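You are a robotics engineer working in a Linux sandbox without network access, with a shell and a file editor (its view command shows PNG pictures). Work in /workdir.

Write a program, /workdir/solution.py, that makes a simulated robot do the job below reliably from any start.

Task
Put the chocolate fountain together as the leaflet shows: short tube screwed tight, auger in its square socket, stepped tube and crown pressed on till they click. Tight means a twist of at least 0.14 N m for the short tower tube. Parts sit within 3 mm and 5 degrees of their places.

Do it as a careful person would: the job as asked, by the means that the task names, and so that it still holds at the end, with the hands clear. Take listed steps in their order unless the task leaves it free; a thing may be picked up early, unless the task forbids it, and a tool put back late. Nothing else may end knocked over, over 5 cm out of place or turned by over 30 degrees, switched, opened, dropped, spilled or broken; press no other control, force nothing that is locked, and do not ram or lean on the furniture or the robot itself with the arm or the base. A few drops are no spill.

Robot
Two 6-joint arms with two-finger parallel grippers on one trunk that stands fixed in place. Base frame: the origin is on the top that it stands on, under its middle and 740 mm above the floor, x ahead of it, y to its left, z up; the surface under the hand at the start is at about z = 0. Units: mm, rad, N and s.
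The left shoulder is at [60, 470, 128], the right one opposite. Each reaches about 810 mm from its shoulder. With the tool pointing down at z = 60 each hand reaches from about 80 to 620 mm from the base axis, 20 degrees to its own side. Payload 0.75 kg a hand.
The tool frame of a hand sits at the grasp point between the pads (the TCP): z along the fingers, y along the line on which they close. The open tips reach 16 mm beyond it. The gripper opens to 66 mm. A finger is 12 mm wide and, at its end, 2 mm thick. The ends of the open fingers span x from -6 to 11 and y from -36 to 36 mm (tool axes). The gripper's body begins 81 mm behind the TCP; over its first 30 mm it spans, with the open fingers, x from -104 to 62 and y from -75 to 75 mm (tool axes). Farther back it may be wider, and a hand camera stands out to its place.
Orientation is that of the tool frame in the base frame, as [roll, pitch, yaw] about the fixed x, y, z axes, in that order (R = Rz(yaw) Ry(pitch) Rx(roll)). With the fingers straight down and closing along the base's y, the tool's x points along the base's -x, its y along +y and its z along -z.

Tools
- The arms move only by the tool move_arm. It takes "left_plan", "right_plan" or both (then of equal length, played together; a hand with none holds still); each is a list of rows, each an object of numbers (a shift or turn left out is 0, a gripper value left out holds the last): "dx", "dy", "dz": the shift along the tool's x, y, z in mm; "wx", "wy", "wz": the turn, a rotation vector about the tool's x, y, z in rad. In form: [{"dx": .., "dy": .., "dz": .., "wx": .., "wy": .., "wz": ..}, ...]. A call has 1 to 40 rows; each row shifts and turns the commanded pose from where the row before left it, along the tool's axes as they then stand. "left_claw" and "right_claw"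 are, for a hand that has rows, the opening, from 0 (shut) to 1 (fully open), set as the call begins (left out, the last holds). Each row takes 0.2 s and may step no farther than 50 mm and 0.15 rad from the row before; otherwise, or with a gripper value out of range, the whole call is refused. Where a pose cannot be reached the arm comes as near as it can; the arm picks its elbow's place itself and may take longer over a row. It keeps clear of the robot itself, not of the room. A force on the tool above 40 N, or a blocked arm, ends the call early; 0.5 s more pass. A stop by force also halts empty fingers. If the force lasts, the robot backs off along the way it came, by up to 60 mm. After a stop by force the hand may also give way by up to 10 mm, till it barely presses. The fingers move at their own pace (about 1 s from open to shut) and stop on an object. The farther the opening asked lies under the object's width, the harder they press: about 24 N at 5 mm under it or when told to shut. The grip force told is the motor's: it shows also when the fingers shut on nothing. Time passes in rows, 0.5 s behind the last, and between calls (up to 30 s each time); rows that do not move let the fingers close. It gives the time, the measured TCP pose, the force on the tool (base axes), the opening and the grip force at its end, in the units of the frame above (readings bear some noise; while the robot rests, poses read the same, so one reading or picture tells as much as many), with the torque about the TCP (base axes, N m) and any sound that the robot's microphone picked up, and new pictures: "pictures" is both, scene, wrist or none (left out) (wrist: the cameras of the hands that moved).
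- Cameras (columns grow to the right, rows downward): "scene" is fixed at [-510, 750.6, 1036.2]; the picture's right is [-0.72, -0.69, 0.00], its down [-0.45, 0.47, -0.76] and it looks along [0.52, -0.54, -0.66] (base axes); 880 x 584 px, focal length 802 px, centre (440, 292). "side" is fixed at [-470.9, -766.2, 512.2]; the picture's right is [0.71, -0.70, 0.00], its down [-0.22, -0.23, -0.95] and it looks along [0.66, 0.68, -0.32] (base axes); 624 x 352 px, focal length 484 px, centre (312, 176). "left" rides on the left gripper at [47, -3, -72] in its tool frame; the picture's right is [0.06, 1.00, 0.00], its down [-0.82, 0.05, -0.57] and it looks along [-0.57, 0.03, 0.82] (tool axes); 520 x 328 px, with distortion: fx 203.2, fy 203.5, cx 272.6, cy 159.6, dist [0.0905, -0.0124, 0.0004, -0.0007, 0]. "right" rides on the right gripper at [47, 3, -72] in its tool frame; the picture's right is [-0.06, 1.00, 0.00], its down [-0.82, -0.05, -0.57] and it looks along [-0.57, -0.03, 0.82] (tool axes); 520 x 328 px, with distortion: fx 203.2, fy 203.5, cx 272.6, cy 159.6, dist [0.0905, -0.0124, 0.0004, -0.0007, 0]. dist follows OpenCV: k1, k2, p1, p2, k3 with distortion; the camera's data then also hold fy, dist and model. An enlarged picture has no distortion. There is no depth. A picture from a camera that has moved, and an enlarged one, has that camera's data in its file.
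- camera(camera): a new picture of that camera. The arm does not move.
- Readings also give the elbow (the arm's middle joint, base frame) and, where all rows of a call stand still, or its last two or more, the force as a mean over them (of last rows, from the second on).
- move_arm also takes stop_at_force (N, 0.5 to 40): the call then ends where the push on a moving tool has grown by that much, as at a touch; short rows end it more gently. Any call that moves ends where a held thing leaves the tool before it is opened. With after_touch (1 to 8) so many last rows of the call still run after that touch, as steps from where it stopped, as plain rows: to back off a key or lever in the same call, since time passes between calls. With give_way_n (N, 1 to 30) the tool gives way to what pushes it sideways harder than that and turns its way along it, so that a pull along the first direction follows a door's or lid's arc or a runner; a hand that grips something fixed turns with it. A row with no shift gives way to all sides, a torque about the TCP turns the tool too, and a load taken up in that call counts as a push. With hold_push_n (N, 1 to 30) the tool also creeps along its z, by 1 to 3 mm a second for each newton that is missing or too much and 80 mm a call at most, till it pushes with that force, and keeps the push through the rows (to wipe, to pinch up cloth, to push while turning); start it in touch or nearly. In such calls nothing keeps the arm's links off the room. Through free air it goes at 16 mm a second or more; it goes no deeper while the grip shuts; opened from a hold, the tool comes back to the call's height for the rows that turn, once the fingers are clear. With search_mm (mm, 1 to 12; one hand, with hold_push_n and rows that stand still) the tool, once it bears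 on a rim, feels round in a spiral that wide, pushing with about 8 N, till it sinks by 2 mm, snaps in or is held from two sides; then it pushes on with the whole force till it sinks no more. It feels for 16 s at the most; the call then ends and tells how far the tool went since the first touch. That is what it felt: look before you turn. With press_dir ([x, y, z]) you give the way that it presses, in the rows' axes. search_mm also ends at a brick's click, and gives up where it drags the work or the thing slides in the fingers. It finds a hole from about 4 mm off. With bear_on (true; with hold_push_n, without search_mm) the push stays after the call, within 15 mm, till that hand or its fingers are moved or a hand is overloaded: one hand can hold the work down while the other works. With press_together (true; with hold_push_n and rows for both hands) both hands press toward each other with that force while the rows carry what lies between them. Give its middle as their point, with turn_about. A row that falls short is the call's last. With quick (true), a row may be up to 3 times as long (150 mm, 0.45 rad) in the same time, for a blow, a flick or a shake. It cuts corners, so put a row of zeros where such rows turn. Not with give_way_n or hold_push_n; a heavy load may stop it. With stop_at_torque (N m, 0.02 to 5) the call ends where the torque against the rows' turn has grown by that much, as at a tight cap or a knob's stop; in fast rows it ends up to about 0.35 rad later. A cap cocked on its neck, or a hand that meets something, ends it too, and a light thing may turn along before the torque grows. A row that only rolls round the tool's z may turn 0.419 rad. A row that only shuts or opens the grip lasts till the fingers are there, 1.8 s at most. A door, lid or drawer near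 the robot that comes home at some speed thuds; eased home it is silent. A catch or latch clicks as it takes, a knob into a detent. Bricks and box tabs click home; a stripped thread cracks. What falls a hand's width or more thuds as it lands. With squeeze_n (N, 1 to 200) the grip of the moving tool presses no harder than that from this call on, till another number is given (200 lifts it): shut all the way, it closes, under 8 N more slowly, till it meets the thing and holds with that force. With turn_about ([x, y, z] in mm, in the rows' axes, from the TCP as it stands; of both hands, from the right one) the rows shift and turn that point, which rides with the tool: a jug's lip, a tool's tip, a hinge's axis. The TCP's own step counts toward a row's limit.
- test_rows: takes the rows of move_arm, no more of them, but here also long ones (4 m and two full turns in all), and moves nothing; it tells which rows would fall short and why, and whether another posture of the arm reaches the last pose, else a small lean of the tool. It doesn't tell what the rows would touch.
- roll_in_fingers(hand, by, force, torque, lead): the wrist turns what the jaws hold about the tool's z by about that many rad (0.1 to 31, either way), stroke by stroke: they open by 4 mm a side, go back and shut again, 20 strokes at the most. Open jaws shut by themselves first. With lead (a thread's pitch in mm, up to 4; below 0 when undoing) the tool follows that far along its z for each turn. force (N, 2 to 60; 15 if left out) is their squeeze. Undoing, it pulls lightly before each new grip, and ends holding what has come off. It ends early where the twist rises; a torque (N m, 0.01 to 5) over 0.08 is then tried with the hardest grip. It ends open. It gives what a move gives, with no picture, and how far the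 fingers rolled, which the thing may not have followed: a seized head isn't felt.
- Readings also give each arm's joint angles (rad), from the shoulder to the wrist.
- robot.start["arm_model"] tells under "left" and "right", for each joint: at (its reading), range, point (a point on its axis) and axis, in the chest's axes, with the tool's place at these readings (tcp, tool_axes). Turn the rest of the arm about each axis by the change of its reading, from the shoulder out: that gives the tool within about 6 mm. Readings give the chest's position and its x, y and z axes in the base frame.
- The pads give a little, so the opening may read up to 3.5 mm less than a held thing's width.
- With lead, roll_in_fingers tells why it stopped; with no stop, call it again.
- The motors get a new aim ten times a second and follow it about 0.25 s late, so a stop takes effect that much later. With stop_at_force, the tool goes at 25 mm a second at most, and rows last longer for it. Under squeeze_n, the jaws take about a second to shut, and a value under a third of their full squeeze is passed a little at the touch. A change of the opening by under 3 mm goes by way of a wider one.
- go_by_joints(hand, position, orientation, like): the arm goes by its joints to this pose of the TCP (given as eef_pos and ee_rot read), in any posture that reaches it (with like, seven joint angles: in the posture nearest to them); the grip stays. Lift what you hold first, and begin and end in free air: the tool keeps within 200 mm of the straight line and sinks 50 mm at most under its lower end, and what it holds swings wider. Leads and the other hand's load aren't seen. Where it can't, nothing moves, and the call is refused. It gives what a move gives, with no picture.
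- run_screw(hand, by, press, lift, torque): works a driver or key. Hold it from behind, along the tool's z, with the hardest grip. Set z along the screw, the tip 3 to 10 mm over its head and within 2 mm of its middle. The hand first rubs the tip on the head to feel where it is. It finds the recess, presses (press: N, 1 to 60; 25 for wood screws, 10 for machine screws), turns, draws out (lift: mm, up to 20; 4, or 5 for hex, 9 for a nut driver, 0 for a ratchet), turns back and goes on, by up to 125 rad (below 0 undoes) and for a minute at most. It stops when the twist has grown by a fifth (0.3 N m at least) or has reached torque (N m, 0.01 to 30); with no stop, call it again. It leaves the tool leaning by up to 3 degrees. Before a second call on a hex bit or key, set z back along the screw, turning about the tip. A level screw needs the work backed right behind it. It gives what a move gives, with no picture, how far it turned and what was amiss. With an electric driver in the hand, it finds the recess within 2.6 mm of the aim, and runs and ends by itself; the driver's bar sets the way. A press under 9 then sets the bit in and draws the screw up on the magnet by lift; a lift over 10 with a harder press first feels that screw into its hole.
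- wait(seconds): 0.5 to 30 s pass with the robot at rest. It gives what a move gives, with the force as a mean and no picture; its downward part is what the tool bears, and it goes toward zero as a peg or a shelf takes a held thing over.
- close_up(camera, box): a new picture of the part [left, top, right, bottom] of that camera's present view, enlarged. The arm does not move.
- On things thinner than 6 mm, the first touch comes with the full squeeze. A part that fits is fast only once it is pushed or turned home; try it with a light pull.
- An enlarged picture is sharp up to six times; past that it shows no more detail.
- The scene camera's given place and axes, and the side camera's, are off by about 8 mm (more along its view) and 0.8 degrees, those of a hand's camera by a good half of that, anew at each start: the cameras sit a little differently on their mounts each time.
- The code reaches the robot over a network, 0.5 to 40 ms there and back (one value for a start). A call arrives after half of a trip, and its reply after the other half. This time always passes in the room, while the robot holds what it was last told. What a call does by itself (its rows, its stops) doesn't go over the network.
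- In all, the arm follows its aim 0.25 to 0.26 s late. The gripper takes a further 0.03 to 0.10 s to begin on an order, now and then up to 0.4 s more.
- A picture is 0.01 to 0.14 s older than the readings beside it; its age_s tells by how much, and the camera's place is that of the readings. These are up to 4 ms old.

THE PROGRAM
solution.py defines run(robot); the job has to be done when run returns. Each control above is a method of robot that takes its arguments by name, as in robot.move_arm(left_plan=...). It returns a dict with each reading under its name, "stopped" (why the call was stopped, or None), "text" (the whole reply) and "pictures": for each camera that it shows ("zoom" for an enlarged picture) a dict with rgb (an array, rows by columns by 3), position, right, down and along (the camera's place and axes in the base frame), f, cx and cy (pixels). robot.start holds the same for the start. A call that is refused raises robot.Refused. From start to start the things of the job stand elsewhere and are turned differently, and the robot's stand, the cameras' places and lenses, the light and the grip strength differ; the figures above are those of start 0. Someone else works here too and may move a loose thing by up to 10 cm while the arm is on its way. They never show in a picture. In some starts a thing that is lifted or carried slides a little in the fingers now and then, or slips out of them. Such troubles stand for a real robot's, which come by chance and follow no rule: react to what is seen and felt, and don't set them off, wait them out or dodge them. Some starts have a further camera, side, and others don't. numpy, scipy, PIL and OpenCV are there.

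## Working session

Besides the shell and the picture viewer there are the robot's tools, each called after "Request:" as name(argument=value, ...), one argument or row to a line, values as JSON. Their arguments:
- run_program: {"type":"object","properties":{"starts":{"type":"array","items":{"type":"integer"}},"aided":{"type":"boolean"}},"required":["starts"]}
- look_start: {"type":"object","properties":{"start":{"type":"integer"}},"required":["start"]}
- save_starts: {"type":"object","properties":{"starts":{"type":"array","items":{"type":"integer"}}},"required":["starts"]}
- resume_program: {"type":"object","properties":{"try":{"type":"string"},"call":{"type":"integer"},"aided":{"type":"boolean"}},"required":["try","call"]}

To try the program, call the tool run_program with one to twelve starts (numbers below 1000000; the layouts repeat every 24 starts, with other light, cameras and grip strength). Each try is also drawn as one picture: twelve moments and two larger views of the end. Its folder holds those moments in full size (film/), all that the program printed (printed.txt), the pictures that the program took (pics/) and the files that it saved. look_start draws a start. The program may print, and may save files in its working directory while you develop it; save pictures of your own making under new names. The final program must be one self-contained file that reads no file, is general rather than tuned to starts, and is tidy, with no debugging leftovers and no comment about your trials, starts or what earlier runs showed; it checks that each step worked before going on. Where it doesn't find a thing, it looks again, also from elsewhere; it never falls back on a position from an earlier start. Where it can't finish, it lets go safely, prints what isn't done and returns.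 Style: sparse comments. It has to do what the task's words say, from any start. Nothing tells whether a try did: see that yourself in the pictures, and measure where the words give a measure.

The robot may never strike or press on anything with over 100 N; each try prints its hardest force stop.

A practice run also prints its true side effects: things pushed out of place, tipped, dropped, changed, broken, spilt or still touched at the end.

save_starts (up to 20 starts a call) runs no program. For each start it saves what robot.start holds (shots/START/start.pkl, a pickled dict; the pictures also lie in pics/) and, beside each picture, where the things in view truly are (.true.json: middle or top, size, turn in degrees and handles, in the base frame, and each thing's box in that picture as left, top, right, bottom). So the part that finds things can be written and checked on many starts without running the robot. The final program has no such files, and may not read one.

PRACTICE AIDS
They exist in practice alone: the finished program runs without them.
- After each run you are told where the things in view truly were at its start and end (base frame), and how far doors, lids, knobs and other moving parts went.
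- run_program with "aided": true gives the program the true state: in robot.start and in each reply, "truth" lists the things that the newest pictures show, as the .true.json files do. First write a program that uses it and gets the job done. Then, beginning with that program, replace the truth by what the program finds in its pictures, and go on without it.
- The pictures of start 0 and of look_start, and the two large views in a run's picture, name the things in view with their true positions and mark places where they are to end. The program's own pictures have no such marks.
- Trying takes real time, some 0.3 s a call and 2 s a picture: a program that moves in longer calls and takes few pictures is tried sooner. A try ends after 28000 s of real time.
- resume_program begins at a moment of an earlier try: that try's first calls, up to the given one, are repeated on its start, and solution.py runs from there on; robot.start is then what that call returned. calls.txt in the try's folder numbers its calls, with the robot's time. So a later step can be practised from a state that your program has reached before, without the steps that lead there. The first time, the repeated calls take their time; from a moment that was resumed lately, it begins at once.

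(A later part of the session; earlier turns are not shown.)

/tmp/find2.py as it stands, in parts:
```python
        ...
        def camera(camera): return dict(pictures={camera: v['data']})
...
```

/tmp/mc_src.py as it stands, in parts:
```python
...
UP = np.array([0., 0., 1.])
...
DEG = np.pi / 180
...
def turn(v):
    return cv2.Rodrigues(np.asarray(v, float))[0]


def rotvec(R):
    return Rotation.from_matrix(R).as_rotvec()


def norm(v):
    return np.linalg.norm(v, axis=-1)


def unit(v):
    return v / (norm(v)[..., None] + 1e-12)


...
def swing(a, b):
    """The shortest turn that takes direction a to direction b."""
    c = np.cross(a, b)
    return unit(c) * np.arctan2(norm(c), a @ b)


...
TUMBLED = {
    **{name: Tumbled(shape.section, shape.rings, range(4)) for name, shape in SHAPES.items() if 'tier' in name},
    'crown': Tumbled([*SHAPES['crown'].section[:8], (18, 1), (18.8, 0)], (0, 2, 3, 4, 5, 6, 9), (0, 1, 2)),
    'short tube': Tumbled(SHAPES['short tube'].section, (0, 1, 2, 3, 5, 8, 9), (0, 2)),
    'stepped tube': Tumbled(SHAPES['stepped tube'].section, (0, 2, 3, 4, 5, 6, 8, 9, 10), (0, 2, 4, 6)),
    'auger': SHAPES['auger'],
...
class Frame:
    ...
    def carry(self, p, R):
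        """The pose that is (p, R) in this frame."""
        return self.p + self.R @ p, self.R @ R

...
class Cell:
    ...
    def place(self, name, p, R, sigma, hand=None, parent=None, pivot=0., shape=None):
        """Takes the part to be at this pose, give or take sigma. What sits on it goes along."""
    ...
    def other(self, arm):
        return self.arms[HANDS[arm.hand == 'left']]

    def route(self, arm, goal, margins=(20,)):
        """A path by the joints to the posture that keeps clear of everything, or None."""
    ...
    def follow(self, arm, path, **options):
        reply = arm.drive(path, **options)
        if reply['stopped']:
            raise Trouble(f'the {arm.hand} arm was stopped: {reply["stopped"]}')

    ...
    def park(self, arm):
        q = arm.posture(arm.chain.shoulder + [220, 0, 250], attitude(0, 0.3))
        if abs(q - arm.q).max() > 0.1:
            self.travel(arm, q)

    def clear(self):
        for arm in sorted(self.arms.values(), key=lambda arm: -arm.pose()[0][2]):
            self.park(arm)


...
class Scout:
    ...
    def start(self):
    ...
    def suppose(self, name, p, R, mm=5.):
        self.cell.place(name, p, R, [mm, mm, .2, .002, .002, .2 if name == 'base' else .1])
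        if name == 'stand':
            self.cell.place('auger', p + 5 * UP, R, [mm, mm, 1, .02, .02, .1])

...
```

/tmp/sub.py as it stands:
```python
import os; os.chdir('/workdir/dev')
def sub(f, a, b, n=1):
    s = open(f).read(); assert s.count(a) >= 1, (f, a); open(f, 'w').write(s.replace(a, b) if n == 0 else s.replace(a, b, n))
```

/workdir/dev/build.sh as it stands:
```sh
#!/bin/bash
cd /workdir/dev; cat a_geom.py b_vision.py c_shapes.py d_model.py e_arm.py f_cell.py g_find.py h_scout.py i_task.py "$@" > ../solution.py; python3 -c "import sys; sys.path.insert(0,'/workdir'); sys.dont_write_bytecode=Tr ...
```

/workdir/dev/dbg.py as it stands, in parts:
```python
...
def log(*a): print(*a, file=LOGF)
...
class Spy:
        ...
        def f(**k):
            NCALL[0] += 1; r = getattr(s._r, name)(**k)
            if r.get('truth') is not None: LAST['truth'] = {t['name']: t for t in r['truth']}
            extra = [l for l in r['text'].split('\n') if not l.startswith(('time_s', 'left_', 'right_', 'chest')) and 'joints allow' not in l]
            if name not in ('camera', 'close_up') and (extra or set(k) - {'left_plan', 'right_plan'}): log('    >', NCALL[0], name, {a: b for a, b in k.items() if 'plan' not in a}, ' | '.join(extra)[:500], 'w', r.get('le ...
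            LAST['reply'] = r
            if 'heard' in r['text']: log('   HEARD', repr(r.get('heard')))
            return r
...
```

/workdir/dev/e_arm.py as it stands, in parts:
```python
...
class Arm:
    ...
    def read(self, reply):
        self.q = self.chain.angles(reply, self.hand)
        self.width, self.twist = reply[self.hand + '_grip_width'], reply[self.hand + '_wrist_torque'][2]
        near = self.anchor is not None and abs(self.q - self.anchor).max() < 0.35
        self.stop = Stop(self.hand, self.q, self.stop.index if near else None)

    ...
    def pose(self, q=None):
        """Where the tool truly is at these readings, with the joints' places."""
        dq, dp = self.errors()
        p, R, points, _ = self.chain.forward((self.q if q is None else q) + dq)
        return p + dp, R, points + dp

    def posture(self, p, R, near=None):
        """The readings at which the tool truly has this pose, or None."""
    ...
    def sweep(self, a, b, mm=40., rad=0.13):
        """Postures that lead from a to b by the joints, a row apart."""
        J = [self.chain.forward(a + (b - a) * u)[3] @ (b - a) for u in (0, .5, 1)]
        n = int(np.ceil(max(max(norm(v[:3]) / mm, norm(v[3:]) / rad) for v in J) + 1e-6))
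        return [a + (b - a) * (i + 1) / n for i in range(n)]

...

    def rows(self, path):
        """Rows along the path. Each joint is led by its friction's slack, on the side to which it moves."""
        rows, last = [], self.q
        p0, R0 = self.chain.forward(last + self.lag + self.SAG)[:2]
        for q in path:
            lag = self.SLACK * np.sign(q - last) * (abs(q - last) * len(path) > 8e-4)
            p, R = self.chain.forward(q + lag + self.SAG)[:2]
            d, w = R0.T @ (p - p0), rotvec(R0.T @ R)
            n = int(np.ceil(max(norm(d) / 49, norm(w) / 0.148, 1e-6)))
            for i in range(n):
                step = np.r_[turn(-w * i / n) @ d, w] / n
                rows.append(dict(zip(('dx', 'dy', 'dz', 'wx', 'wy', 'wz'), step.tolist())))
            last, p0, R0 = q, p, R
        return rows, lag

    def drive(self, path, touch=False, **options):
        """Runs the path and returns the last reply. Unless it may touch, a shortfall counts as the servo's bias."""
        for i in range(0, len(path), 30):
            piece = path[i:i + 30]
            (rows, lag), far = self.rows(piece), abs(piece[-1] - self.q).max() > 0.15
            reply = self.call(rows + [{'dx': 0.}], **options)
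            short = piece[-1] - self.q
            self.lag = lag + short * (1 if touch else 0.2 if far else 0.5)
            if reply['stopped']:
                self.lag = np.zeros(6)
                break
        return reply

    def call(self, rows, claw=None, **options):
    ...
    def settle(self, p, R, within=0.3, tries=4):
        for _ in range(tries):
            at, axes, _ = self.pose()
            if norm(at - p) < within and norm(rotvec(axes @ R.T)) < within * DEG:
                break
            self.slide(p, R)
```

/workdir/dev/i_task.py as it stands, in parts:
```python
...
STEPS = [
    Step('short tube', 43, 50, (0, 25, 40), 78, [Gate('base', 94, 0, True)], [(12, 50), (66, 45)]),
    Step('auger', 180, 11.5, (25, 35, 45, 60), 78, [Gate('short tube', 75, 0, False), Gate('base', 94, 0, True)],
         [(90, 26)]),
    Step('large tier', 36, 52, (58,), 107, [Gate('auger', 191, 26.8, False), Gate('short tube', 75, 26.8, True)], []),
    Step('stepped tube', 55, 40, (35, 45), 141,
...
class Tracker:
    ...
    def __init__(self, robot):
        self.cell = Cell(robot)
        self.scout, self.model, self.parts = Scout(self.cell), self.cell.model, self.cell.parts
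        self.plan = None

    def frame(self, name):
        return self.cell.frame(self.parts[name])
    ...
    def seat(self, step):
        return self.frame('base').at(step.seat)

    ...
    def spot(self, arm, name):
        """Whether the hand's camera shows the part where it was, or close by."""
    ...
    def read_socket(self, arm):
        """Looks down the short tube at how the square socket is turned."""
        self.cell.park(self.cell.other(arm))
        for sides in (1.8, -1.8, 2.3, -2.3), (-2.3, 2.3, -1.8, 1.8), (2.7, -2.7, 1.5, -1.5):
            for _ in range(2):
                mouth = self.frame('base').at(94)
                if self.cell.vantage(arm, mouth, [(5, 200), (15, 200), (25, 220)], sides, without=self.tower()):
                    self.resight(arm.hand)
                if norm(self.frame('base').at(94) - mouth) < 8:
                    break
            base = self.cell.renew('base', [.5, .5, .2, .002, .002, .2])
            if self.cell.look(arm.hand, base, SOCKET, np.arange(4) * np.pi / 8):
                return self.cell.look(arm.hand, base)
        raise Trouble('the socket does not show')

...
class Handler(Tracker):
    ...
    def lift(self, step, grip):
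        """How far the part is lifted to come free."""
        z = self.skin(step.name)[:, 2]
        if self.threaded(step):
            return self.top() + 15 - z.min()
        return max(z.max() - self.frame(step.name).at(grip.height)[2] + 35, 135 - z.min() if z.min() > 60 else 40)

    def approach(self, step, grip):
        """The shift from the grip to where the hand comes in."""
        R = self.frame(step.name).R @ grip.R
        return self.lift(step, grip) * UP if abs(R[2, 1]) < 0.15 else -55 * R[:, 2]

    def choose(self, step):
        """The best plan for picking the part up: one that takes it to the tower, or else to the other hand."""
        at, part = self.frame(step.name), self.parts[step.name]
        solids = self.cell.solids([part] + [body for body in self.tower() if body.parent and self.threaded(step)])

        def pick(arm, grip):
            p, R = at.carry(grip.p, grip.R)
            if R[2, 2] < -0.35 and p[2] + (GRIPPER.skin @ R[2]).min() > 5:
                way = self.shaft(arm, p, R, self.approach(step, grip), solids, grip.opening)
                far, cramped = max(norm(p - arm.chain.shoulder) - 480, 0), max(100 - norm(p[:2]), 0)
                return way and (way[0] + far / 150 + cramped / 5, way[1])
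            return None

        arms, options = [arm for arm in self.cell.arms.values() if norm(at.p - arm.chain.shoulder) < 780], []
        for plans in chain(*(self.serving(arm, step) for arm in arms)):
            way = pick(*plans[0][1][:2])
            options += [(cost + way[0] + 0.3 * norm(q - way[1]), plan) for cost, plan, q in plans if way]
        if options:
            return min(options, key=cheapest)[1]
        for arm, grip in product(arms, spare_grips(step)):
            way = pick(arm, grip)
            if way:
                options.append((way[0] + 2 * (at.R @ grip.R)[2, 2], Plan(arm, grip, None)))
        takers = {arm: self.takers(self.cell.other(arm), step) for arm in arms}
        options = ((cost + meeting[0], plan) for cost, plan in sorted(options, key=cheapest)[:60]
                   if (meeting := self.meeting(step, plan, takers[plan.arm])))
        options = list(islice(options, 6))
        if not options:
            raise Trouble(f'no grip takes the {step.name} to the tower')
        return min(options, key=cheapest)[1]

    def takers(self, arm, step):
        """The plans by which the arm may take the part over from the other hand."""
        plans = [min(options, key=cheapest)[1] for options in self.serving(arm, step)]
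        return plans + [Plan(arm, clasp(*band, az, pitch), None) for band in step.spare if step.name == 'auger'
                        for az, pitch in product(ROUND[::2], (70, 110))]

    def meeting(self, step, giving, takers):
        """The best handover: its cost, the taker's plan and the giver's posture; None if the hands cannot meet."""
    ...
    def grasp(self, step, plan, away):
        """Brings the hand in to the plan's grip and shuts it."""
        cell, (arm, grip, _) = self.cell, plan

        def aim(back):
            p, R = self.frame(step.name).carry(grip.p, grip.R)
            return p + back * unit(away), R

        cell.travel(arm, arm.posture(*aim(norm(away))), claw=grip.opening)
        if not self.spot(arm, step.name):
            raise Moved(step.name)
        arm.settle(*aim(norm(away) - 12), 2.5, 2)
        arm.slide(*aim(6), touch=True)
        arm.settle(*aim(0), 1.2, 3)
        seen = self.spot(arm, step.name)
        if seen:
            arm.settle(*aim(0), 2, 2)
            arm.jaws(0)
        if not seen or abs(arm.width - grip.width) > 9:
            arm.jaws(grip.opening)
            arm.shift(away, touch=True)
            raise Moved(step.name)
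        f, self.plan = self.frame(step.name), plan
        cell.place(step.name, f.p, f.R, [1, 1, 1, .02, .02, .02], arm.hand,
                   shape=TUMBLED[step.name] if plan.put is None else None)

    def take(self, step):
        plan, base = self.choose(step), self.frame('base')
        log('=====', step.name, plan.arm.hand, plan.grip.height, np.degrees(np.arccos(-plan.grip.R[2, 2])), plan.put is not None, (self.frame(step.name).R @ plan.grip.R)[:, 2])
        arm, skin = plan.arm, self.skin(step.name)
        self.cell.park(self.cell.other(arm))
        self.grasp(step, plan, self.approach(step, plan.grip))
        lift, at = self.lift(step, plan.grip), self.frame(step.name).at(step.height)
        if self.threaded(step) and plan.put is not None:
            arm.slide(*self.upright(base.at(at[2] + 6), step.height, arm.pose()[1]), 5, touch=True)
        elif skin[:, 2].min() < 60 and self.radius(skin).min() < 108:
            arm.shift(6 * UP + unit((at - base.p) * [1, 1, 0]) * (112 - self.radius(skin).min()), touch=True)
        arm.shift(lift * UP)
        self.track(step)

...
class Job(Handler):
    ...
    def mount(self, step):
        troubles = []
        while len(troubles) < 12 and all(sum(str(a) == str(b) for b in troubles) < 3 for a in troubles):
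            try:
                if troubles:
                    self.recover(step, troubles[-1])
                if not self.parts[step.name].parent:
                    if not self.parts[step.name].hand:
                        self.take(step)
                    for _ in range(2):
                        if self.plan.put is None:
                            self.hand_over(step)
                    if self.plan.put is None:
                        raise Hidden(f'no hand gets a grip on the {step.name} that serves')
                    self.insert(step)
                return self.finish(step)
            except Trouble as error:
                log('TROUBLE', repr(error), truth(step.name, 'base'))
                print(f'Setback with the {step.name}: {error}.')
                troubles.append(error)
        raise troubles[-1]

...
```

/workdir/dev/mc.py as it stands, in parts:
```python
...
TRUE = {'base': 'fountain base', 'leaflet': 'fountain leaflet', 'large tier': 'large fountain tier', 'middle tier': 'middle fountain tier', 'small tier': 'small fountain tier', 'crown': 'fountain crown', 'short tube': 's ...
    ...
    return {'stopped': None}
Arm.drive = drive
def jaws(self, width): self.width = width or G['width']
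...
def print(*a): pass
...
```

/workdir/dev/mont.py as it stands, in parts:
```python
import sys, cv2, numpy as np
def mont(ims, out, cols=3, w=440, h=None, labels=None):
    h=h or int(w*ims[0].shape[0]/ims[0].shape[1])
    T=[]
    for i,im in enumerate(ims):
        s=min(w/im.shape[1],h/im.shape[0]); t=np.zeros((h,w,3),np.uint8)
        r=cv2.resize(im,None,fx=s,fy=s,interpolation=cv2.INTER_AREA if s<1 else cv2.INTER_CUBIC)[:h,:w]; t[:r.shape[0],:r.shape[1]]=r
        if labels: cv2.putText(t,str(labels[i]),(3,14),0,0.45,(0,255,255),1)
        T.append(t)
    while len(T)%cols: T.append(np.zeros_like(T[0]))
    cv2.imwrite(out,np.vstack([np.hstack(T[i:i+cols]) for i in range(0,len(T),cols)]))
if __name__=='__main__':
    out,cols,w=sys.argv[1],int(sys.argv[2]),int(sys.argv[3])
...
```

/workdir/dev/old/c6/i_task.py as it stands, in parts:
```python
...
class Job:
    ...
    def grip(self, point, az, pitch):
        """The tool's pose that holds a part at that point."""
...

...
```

```bash
cd /workdir; grep -H "Setback" runs/02[6-9]_*/printed.txt runs/03[0-4]_*/printed.txt | sed 's/runs\///; s/\/printed.txt//; s/Setback with //' | cut -c1-120; grep -o "short: row [0-9, ]*[^(]*" runs/035_start68/log.txt | awk '{print length, $0}' | sort -rn | head -3
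```

```text
029_start13:the stepped tube: the stepped tube does not show in the hand.
029_start15:the crown: the crown is not where it was.
029_start16:the stepped tube: the stepped tube does not click.
029_start16:the stepped tube: the stepped tube does not click.
029_start16:the stepped tube: the stepped tube does not click.
029_start17:the stepped tube: the stepped tube does not click.
029_start17:the stepped tube: the stepped tube does not click.
029_start17:the stepped tube: the stepped tube does not click.
029_start18:the large tier: the large tier is not where it was.
029_start21:the large tier: the right arm has no clear way.
029_start21:the large tier: the right arm has no clear way.
029_start21:the large tier: the right arm has no clear way.
029_start23:the large tier: the right arm has no clear way.
029_start23:the large tier: the right arm has no clear way.
029_start23:the large tier: the right arm has no clear way.
030_start13:the middle tier: the middle tier is not where it was.
030_start21:the large tier: the right arm has no clear way.
030_start21:the large tier: the right arm has no clear way.
030_start21:the large tier: the right arm has no clear way.
030_start23:the large tier: the right arm has no clear way.
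030_start23:the large tier: the right arm has no clear way.
030_start23:the large tier: the right arm has no clear way.
033_start36:the short tube: the short tube does not show in the hand.
033_start36:the short tube: the short tube is not where it was.
033_start36:the small tier: a part has left the right hand.
033_start38:the large tier: the large tier is not where it was.
033_start38:the stepped tube: the stepped tube does not go onto the short tube.
033_start41:the large tier: the large tier is not where it was.
033_start42:the short tube: the short tube is not where it was.
033_start43:the short tube: the short tube does not show in the hand.
033_start43:the auger: the right arm does not reach [298.  -3. 278.].
033_start43:the auger: the auger is held awry.
033_start43:the auger: the auger is not in the hand.
033_start43:the auger: the auger is not where it was.
033_start43:the auger: the left arm has no clear way.
033_start43:the auger: the right arm has no clear way.
033_start43:the auger: the left arm has no clear way.
033_start43:the auger: the left arm has no clear way.
033_start45:the small tier: a part has left the right hand.
034_start43:the stepped tube: the stepped tube does not show in the hand.
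034_start43:the crown: the crown is not where it was.
034_start62:the short tube: a part has left the right hand.
034_start62:the large tier: a part has left the left hand.
034_start62:the large tier: a part has left the left hand.
034_start63:the large tier: a part has left the left hand.
034_start65:the large tier: a part has left the left hand.
034_start67:the stepped tube: the stepped tube does not go onto the short tube.
034_start68:the crown: a part has left the left hand.
034_start68:the crown: the crown is not where it was.
034_start68:the crown: the crown is not where it was.
034_start68:the crown: the crown is not where it was.
34 short: row 15, 16, 17, 18, 19, 20 
34 short: row 10, 11, 12, 13, 14, 15 
33 short: row 9, 10, 11, 12, 13, 14 
```

```bash
cd /workdir; for s in 62 63 65; do python3 - <<E
import glob,json
fs=sorted(glob.glob('runs/034_start$s/pics/*.png'))
names=[f.split('/')[-1][:-4] for f in fs]
idx=[i for i,n in enumerate(names) if 'scene' in n]
print($s,[(names[i-3:i+1]) for i in idx[2:]])
E
done
```

```text
62 [['000_side', '006_scene', '007_zoom', '008_scene'], ['115_zoom', '123_zoom', '126_zoom', '127_scene'], ['325_zoom', '328_zoom', '334_zoom', '340_scene'], ['389_zoom', '395_zoom', '398_zoom', '399_scene']]
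63 [['000_side', '006_scene', '007_zoom', '008_scene'], ['253_zoom', '260_zoom', '263_zoom', '264_scene']]
65 [['000_side', '006_scene', '007_zoom', '008_scene'], ['240_zoom', '243_zoom', '247_zoom', '254_scene']]
```

```bash
cd /workdir/runs; grep -H "out of reach" 0[23]*/log.txt | grep -v 035_ | cut -d/ -f1 | uniq -c; python3 /workdir/dev/mont.py /tmp/m.png 4 480 034_start62/pics/{328_zoom,334_zoom,340_scene,395_zoom,398_zoom,399_scene}.png 034_start63/pics/{260_zoom,263_zoom,264_scene}.png 034_start65/pics/{243_zoom,247_zoom,254_scene}.png; ls 034_start63/pics | grep png | sed -n '60,110p' | tr '\n' ' '
```

```text
      1 027_start29
      6 033_start41
      8 033_start43
124_zoom.png 127_zoom.png 133_zoom.png 134_zoom.png 146_zoom.png 147_zoom.png 158_zoom.png 159_zoom.png 191_zoom.png 192_zoom.png 195_zoom.png 201_zoom.png 204_zoom.png 208_zoom.png 209_zoom.png 210_zoom.png 212_zoom.png 214_zoom.png 215_zoom.png 217_zoom.png 218_zoom.png 219_zoom.png 224_zoom.png 225_zoom.png 226_zoom.png 227_zoom.png 231_zoom.png 233_zoom.png 237_zoom.png 238_zoom.png 239_zoom.png 240_zoom.png 243_zoom.png 247_zoom.png 251_zoom.png 253_zoom.png 260_zoom.png 263_zoom.png 264_scene.png 265_side.png 267_left.png 269_left.png 271_left.png 274_right.png 276_right.png 278_right.png 281_right.png 284_zoom.png 286_zoom.png 290_zoom.png 292_zoom.png 
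```

View /tmp/m.png

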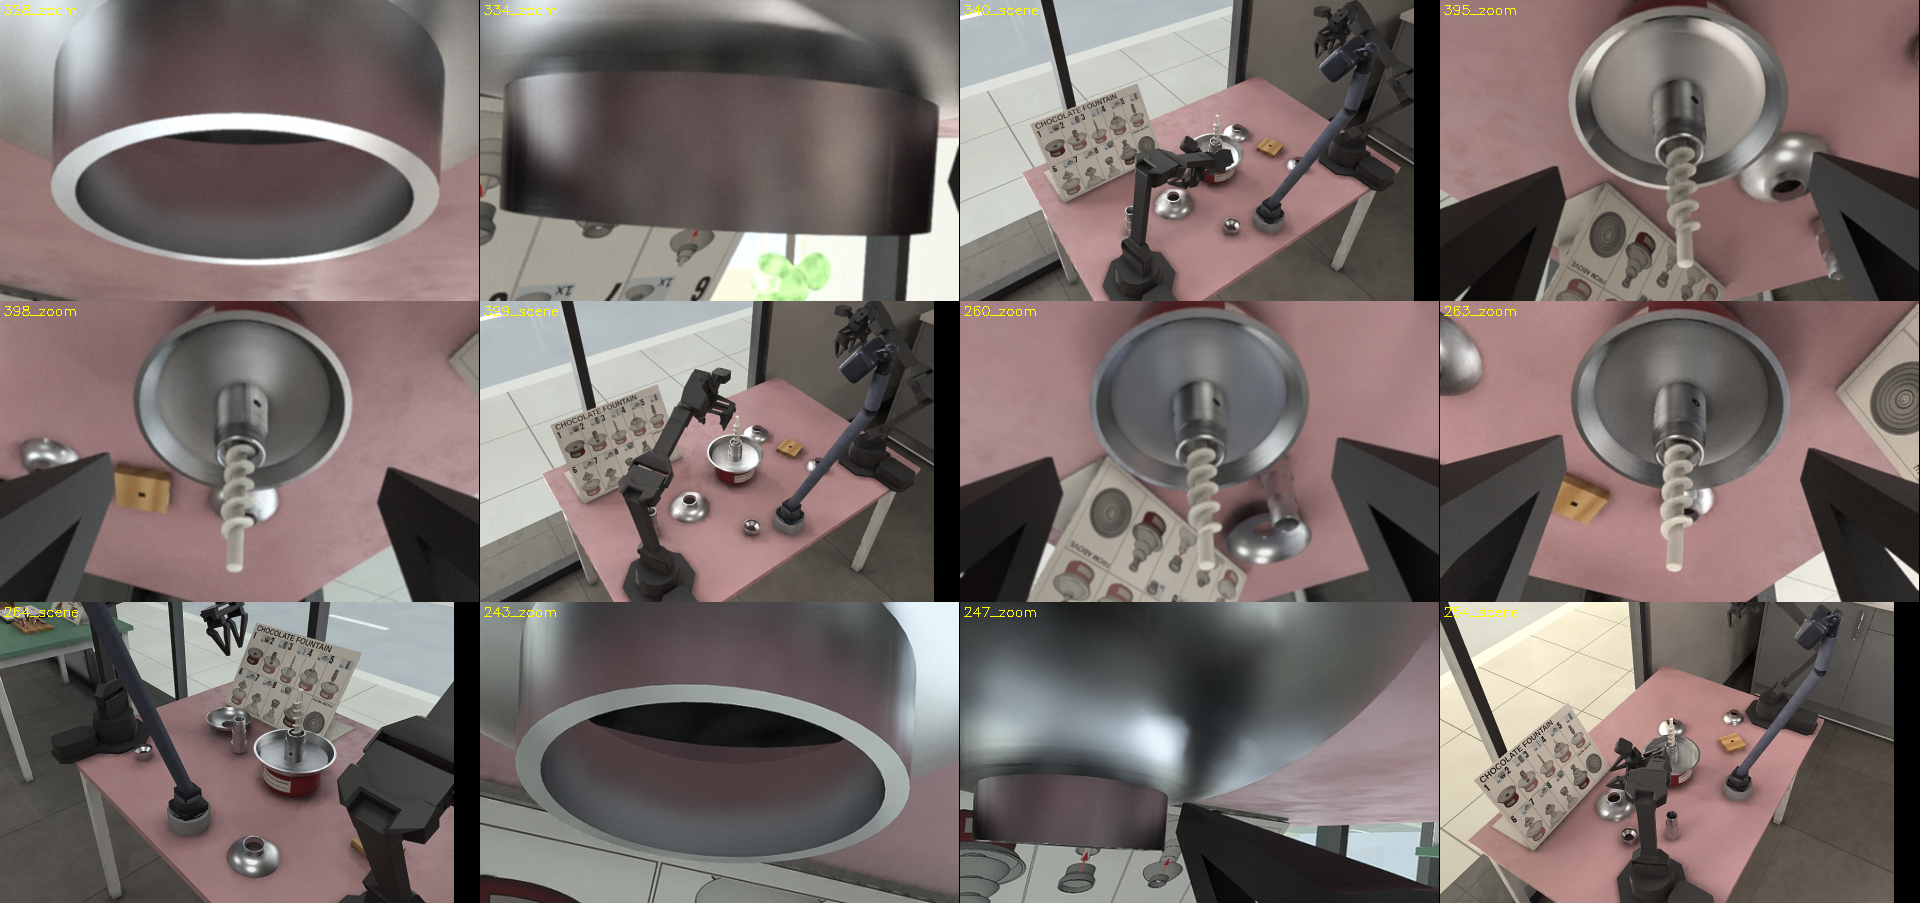

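```bash
cd /workdir/runs; grep -B2 -A2 "out of reach" 033_start41/log.txt 027_start29/log.txt | cut -c1-240 | head -50; sed -n 1,30p ../dev/a_geom.py
```

```text
033_start41/log.txt-  look 87 left short tube d=188 q=0.48 n=910 moved [ 0.17  0.31 -0.79] 0.1deg chi 1 | true [11.0, 110.0, 38.0] tilt 0 off [-0.1 -1.5 -0.3]
033_start41/log.txt-  m88 t=166 left 1 -> [  9.5 107.7 107.4] err [-1.5 -0.7  0.2] rot 0.4 F [-2.2, -9.5, -0.4] w 66.0 
033_start41/log.txt:    > 89 move_arm {} left hand out of reach, approached as far as the arm can: row 2 (row 2: the arm would meet the robot's body; short by 5.0 mm and 0.0 rad) w 66.0 66.0
033_start41/log.txt-  m89 t=167 left 4 -> [ 10.1 107.1  87.5] err [-0.9 -1.3 29.3] rot 0.3 F [-0.5, -1.5, 4.1] w 66.0 
033_start41/log.txt:    > 90 move_arm {} left hand out of reach, approached as far as the arm can: row 3 (row 3: the arm would meet the robot's body; short by 11.0 mm and 0.0 rad) w 66.0 66.0
033_start41/log.txt-  m90 t=168 left 3 -> [ 10.3 107.6  90. ] err [-0.6 -0.9 37.8] rot 0.6 F [-0.2, -4.1, 2.0] w 66.0 
033_start41/log.txt:    > 91 move_arm {} left hand out of reach, approached as far as the arm can: row 2 (row 2: the arm would meet the robot's body; short by 4.0 mm and 0.0 rad) w 66.0 66.0
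033_start41/log.txt-  m91 t=169 left 3 -> [ 10.2 107.3  89.3] err [-0.8 -1.1 37.1] rot 0.5 F [-1.2, -3.9, 1.8] w 66.0 
033_start41/log.txt:    > 92 move_arm {} left hand out of reach, approached as far as the arm can: row 3 (row 3: the arm would meet the robot's body; short by 12.0 mm and 0.0 rad) w 66.0 66.0
033_start41/log.txt-  m92 t=170 left 3 -> [ 10.  107.5  86.9] err [-1.  -0.9 34.7] rot 0.3 F [-1.6, -3.8, 3.2] w 66.0 
033_start41/log.txt-  look 93 left short tube d=166 q=0.51 n=923 moved [-0.16  0.01 -0.2 ] 0.1deg chi 1 | true [11.0, 110.0, 38.0] tilt 0 off [-0.1 -1.5 -0.3]
033_start41/log.txt:    > 94 move_arm {} left hand out of reach, approached as far as the arm can: row 2 (row 2: the arm would meet the robot's body; short by 8.0 mm and 0.0 rad) w 66.0 66.0
033_start41/log.txt-  m94 t=172 left 3 -> [ 10.3 108.6  86.6] err [-0.5  0.1 34.4] rot 0.5 F [-1.1, -6.1, 0.9] w 66.0 
033_start41/log.txt:    > 95 move_arm {} left hand out of reach, approached as far as the arm can: row 2 (row 2: the arm would meet the robot's body; short by 8.0 mm and 0.0 rad) w 66.0 66.0
033_start41/log.txt-  m95 t=172 left 3 -> [ 10.6 110.1  86.5] err [-0.3  1.7 34.3] rot 0.9 F [0.0, -6.2, -1.5] w 66.0 
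033_start41/log.txt-    > 96 move_arm {'left_claw': 0.0}  w 43.0 66.0
--
027_start29/log.txt-  m1 t=2 right 3 -> [ 288.5 -322.1  377.1] err [-0.5  0.1  0.2] rot 0.4 F [ 1.3 -1.2 -4.1] w 66.0 
027_start29/log.txt-  m2 t=3 right 5 -> [ 277.9 -470.3  380.8] err [-2.1 -0.2  2.9] rot 0.9 F [4.8 1.6 7.6] w 66.0 
027_start29/log.txt:    > 3 move_arm {} left hand out of reach, approached as far as the arm can: row 2 (row 2: the arm is stretched; short by 12.0 mm and 0.017 rad) w 66.0 66.0
027_start29/log.txt-  m3 t=4 left 4 -> [341.8  62.  303.5] err [ 17.9 -25.2 -70.1] rot 8.4 F [-2.5  2.8 -2. ] w 66.0 
027_start29/log.txt-  m4 t=8 left 15 -> [279.8 468.  374.2] err [-0.2 -1.9 -3.7] rot 0.8 F [ 4.4 -1.9  7.6] w 66.0 
"""Assembles the chocolate fountain with two arms.

Every part is recognised and measured by fitting its ring edges to the pictures. All those measurements go into
one least-squares model of the parts, the cameras and the arms' joint errors, which the motions are aimed by.
"""
from collections import namedtuple
from contextlib import suppress
from itertools import chain, combinations, cycle, islice, product

import cv2
import numpy as np
from numpy.lib.stride_tricks import sliding_window_view
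from scipy.linalg import cho_factor, cho_solve
from scipy.ndimage import maximum_filter
from scipy.sparse.csgraph import connected_components
from scipy.spatial import ConvexHull, KDTree
from scipy.spatial.transform import Rotation

UP = np.array([0., 0., 1.])
EYE = np.eye(3)
DOWN = np.diag([-1., 1., -1.])
DEG = np.pi / 180
HANDS = ('left', 'right')
RNG = np.random.default_rng(0)


class Trouble(Exception):
    """A step did not work."""
```

```bash
cd /workdir/dev; cat > /tmp/e3.py <<'E'
exec(open('/tmp/sub.py').read())
sub('e_arm.py','''    def rows(self, path):''','''    def rows(self, path, mm=49., rad=0.148):''')
sub('e_arm.py','''max(norm(d) / 49, norm(w) / 0.148, 1e-6)''','''max(norm(d) / mm, norm(w) / rad, 1e-6)''')
sub('e_arm.py','''    def drive(self, path, touch=False, **options):''','''    def reaches(self, path):
        """Whether the robot's own check of its reach and its body lets the arm along the path."""
        reply = self.cell.call('test_rows', **{self.hand + '_plan': self.rows(path, 500, 2)[0]})
        return 'fall short' not in reply['text']

    def drive(self, path, touch=False, **options):''')
sub('i_task.py','''        self.plan = None

    def frame''','''        self.plan, self.missed = None, []

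    def frame''')
sub('i_task.py','''    def choose(self, step):''','''    def allowed(self, step, plan):
        """Whether the arm gets to the grip and can lift from there, once the other one is parked."""
        cell, (arm, grip, _) = self.cell, plan
        cell.park(cell.other(arm))
        (p, R), away = self.frame(step.name).carry(grip.p, grip.R), self.approach(step, grip)
        way = [arm.posture(p + shift, R) for shift in (away, -5 * unit(away), self.lift(step, grip) * UP)]
        path = all(q is not None for q in way) and cell.route(arm, way[0], (20, 8))
        return bool(path) and arm.reaches(path[2:-1:3] + way)

    def choose(self, step):''')
sub('i_task.py','''                far, cramped = max(norm(p - arm.chain.shoulder) - 480, 0), max(100 - norm(p[:2]), 0)
                return way and (way[0] + far / 150 + cramped / 5, way[1])''',
'''                misses = sum(norm(p - p0) < 25 and norm(rotvec(R @ R0.T)) < 0.6 for p0, R0 in self.missed)
                return way and (way[0] + max(norm(p - arm.chain.shoulder) - 480, 0) / 150 + 5 * misses, way[1])''')
sub('i_task.py','''            options += [(cost + way[0] + 0.3 * norm(q - way[1]), plan) for cost, plan, q in plans if way]
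        if options:
            return min(options, key=cheapest)[1]
''','''            costs = [(cost + way[0] + 0.3 * norm(q - way[1]), plan) for cost, plan, q in plans if way]
            options += sorted(costs, key=cheapest)[:1]
        for _, plan in sorted(options, key=cheapest)[:40]:
            if self.allowed(step, plan):
                return plan
        options = []
''')
sub('i_task.py','''sorted(options, key=cheapest)[:60]
                   if (meeting := self.meeting(step, plan, takers[plan.arm])))''','''sorted(options, key=cheapest)[:80]
                   if self.allowed(step, plan) and (meeting := self.meeting(step, plan, takers[plan.arm])))''')
sub('i_task.py','''        seen = self.spot(arm, step.name)
        if seen:
            arm.settle(*aim(0), 2, 2)
            arm.jaws(0)
        if not seen or abs(arm.width - grip.width) > 9:
''','''        there = norm(arm.pose()[0] - aim(0)[0]) < 12 and self.spot(arm, step.name)
        if there:
            arm.settle(*aim(0), 2, 2)
            arm.jaws(0)
        if not there or abs(arm.width - grip.width) > 9:
            self.missed.append(aim(0))
''')
sub('i_task.py','''        self.cell.park(self.cell.other(arm))
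        self.grasp(step, plan, self.approach''','''        self.grasp(step, plan, self.approach''')
sub('i_task.py','''        while len(troubles) < 12 and all(sum(str(a) == str(b) for b in troubles) < 3 for a in troubles):''',
'''        while len(troubles) < 14 and all(sum(str(a) == str(b) for b in troubles) < 5 for a in troubles):''')
E
python3 /tmp/e3.py; grep -n "def take(" -A14 i_task.py; sed -i 's/^Arm.drive = drive/Arm.drive = drive; Arm.reaches = lambda self, path: True/' mc.py
cat > x18.py <<'E'


# probe: which grips does the robot's own check turn down, in the true layout and for tumbled parts near its feet
def run(robot):
    job = Job(robot); cell = job.cell
    for arm in sorted(cell.arms.values(), key=lambda arm: -arm.pose()[0][2]):
        cell.follow(arm, arm.sweep(arm.q, arm.q + [0, -0.25, 0, 0, 0, 0]))
        cell.park(arm)
    T = {t['name']: t for t in robot.start['truth']}
    T.update({t['name']: t for t in robot.camera(camera='scene')['truth']})
    for n, m in TRUE.items():
        if n != 'auger' and m in T: job.scout.suppose(n, np.array(T[m]['centre']) * [1, 1, 0], turn(UP * T[m]['yaw'] * DEG))
    if 'base' not in job.parts: return
    _r, _a, N = Arm.reaches, Handler.allowed, []
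    def reaches(self, path):
        reply = self.cell.call('test_rows', **{self.hand + '_plan': self.rows(path, 500, 2)[0]})
        if 'fall short' in reply['text']: log('     ', len(path), reply['text'][:150])
        return 'fall short' not in reply['text']
    def allowed(self, step, plan): N.append(_a(self, step, plan)); return N[-1]
    Arm.reaches, Handler.allowed = reaches, allowed
    def ask(step, tag=''):
        N.clear(); t = time.time()
        try: plan = job.choose(step); res = f'{plan.arm.hand} h={plan.grip.height} pitch={np.degrees(np.arccos(-plan.grip.R[2, 2])):.0f} put={plan.put is not None}'
        except Trouble as e: res = repr(e)
        log('CHOSE', tag, step.name, job.frame(step.name).p.round(), res, f'rejected {len(N) - sum(N)}', f'{time.time() - t:.0f}s')
        if len(N) > sum(N) or not N: print(tag, step.name, job.frame(step.name).p.round(), res, f'rejected {len(N) - sum(N)}', f'{time.time() - t:.0f}s')
    for step in STEPS:
        if step.name in job.parts: ask(step)
        if step.name == 'crown' and abs(job.frame('crown').p[0] - 158) < 2:
            R = turn(swing(UP, unit(np.array([.95, -.3, -.2])))); R = turn(swing(UP, unit(np.array([.95, -.3, .22]))))
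            cell.place('crown', np.array([126, 334, 25.]) - 16 * R[:, 2], R, [1] * 6, shape=TUMBLED['crown']); ask(step, 'LYING')
        cell.place(step.name, job.seat(step), job.frame('base').R, [1] * 6, parent=job.parts['base'])
E
./build.sh dbg.py x18.py
```

```text
308:    def take(self, step):
309-        plan, base = self.choose(step), self.frame('base')
310-        log('=====', step.name, plan.arm.hand, plan.grip.height, np.degrees(np.arccos(-plan.grip.R[2, 2])), plan.put is not None, (self.frame(step.name).R @ plan.grip.R)[:, 2])
311-        arm, skin = plan.arm, self.skin(step.name)
312-        self.grasp(step, plan, self.approach(step, plan.grip))
313-        lift, at = self.lift(step, plan.grip), self.frame(step.name).at(step.height)
314-        if self.threaded(step) and plan.put is not None:
315-            arm.slide(*self.upright(base.at(at[2] + 6), step.height, arm.pose()[1]), 5, touch=True)
316-        elif skin[:, 2].min() < 60 and self.radius(skin).min() < 108:
317-            arm.shift(6 * UP + unit((at - base.p) * [1, 1, 0]) * (112 - self.radius(skin).min()), touch=True)
318-        arm.shift(lift * UP)
319-        self.track(step)
320-
321-    def hand_over(self, step):
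322-        cell, (giver, grip, _) = self.cell, self.plan
```

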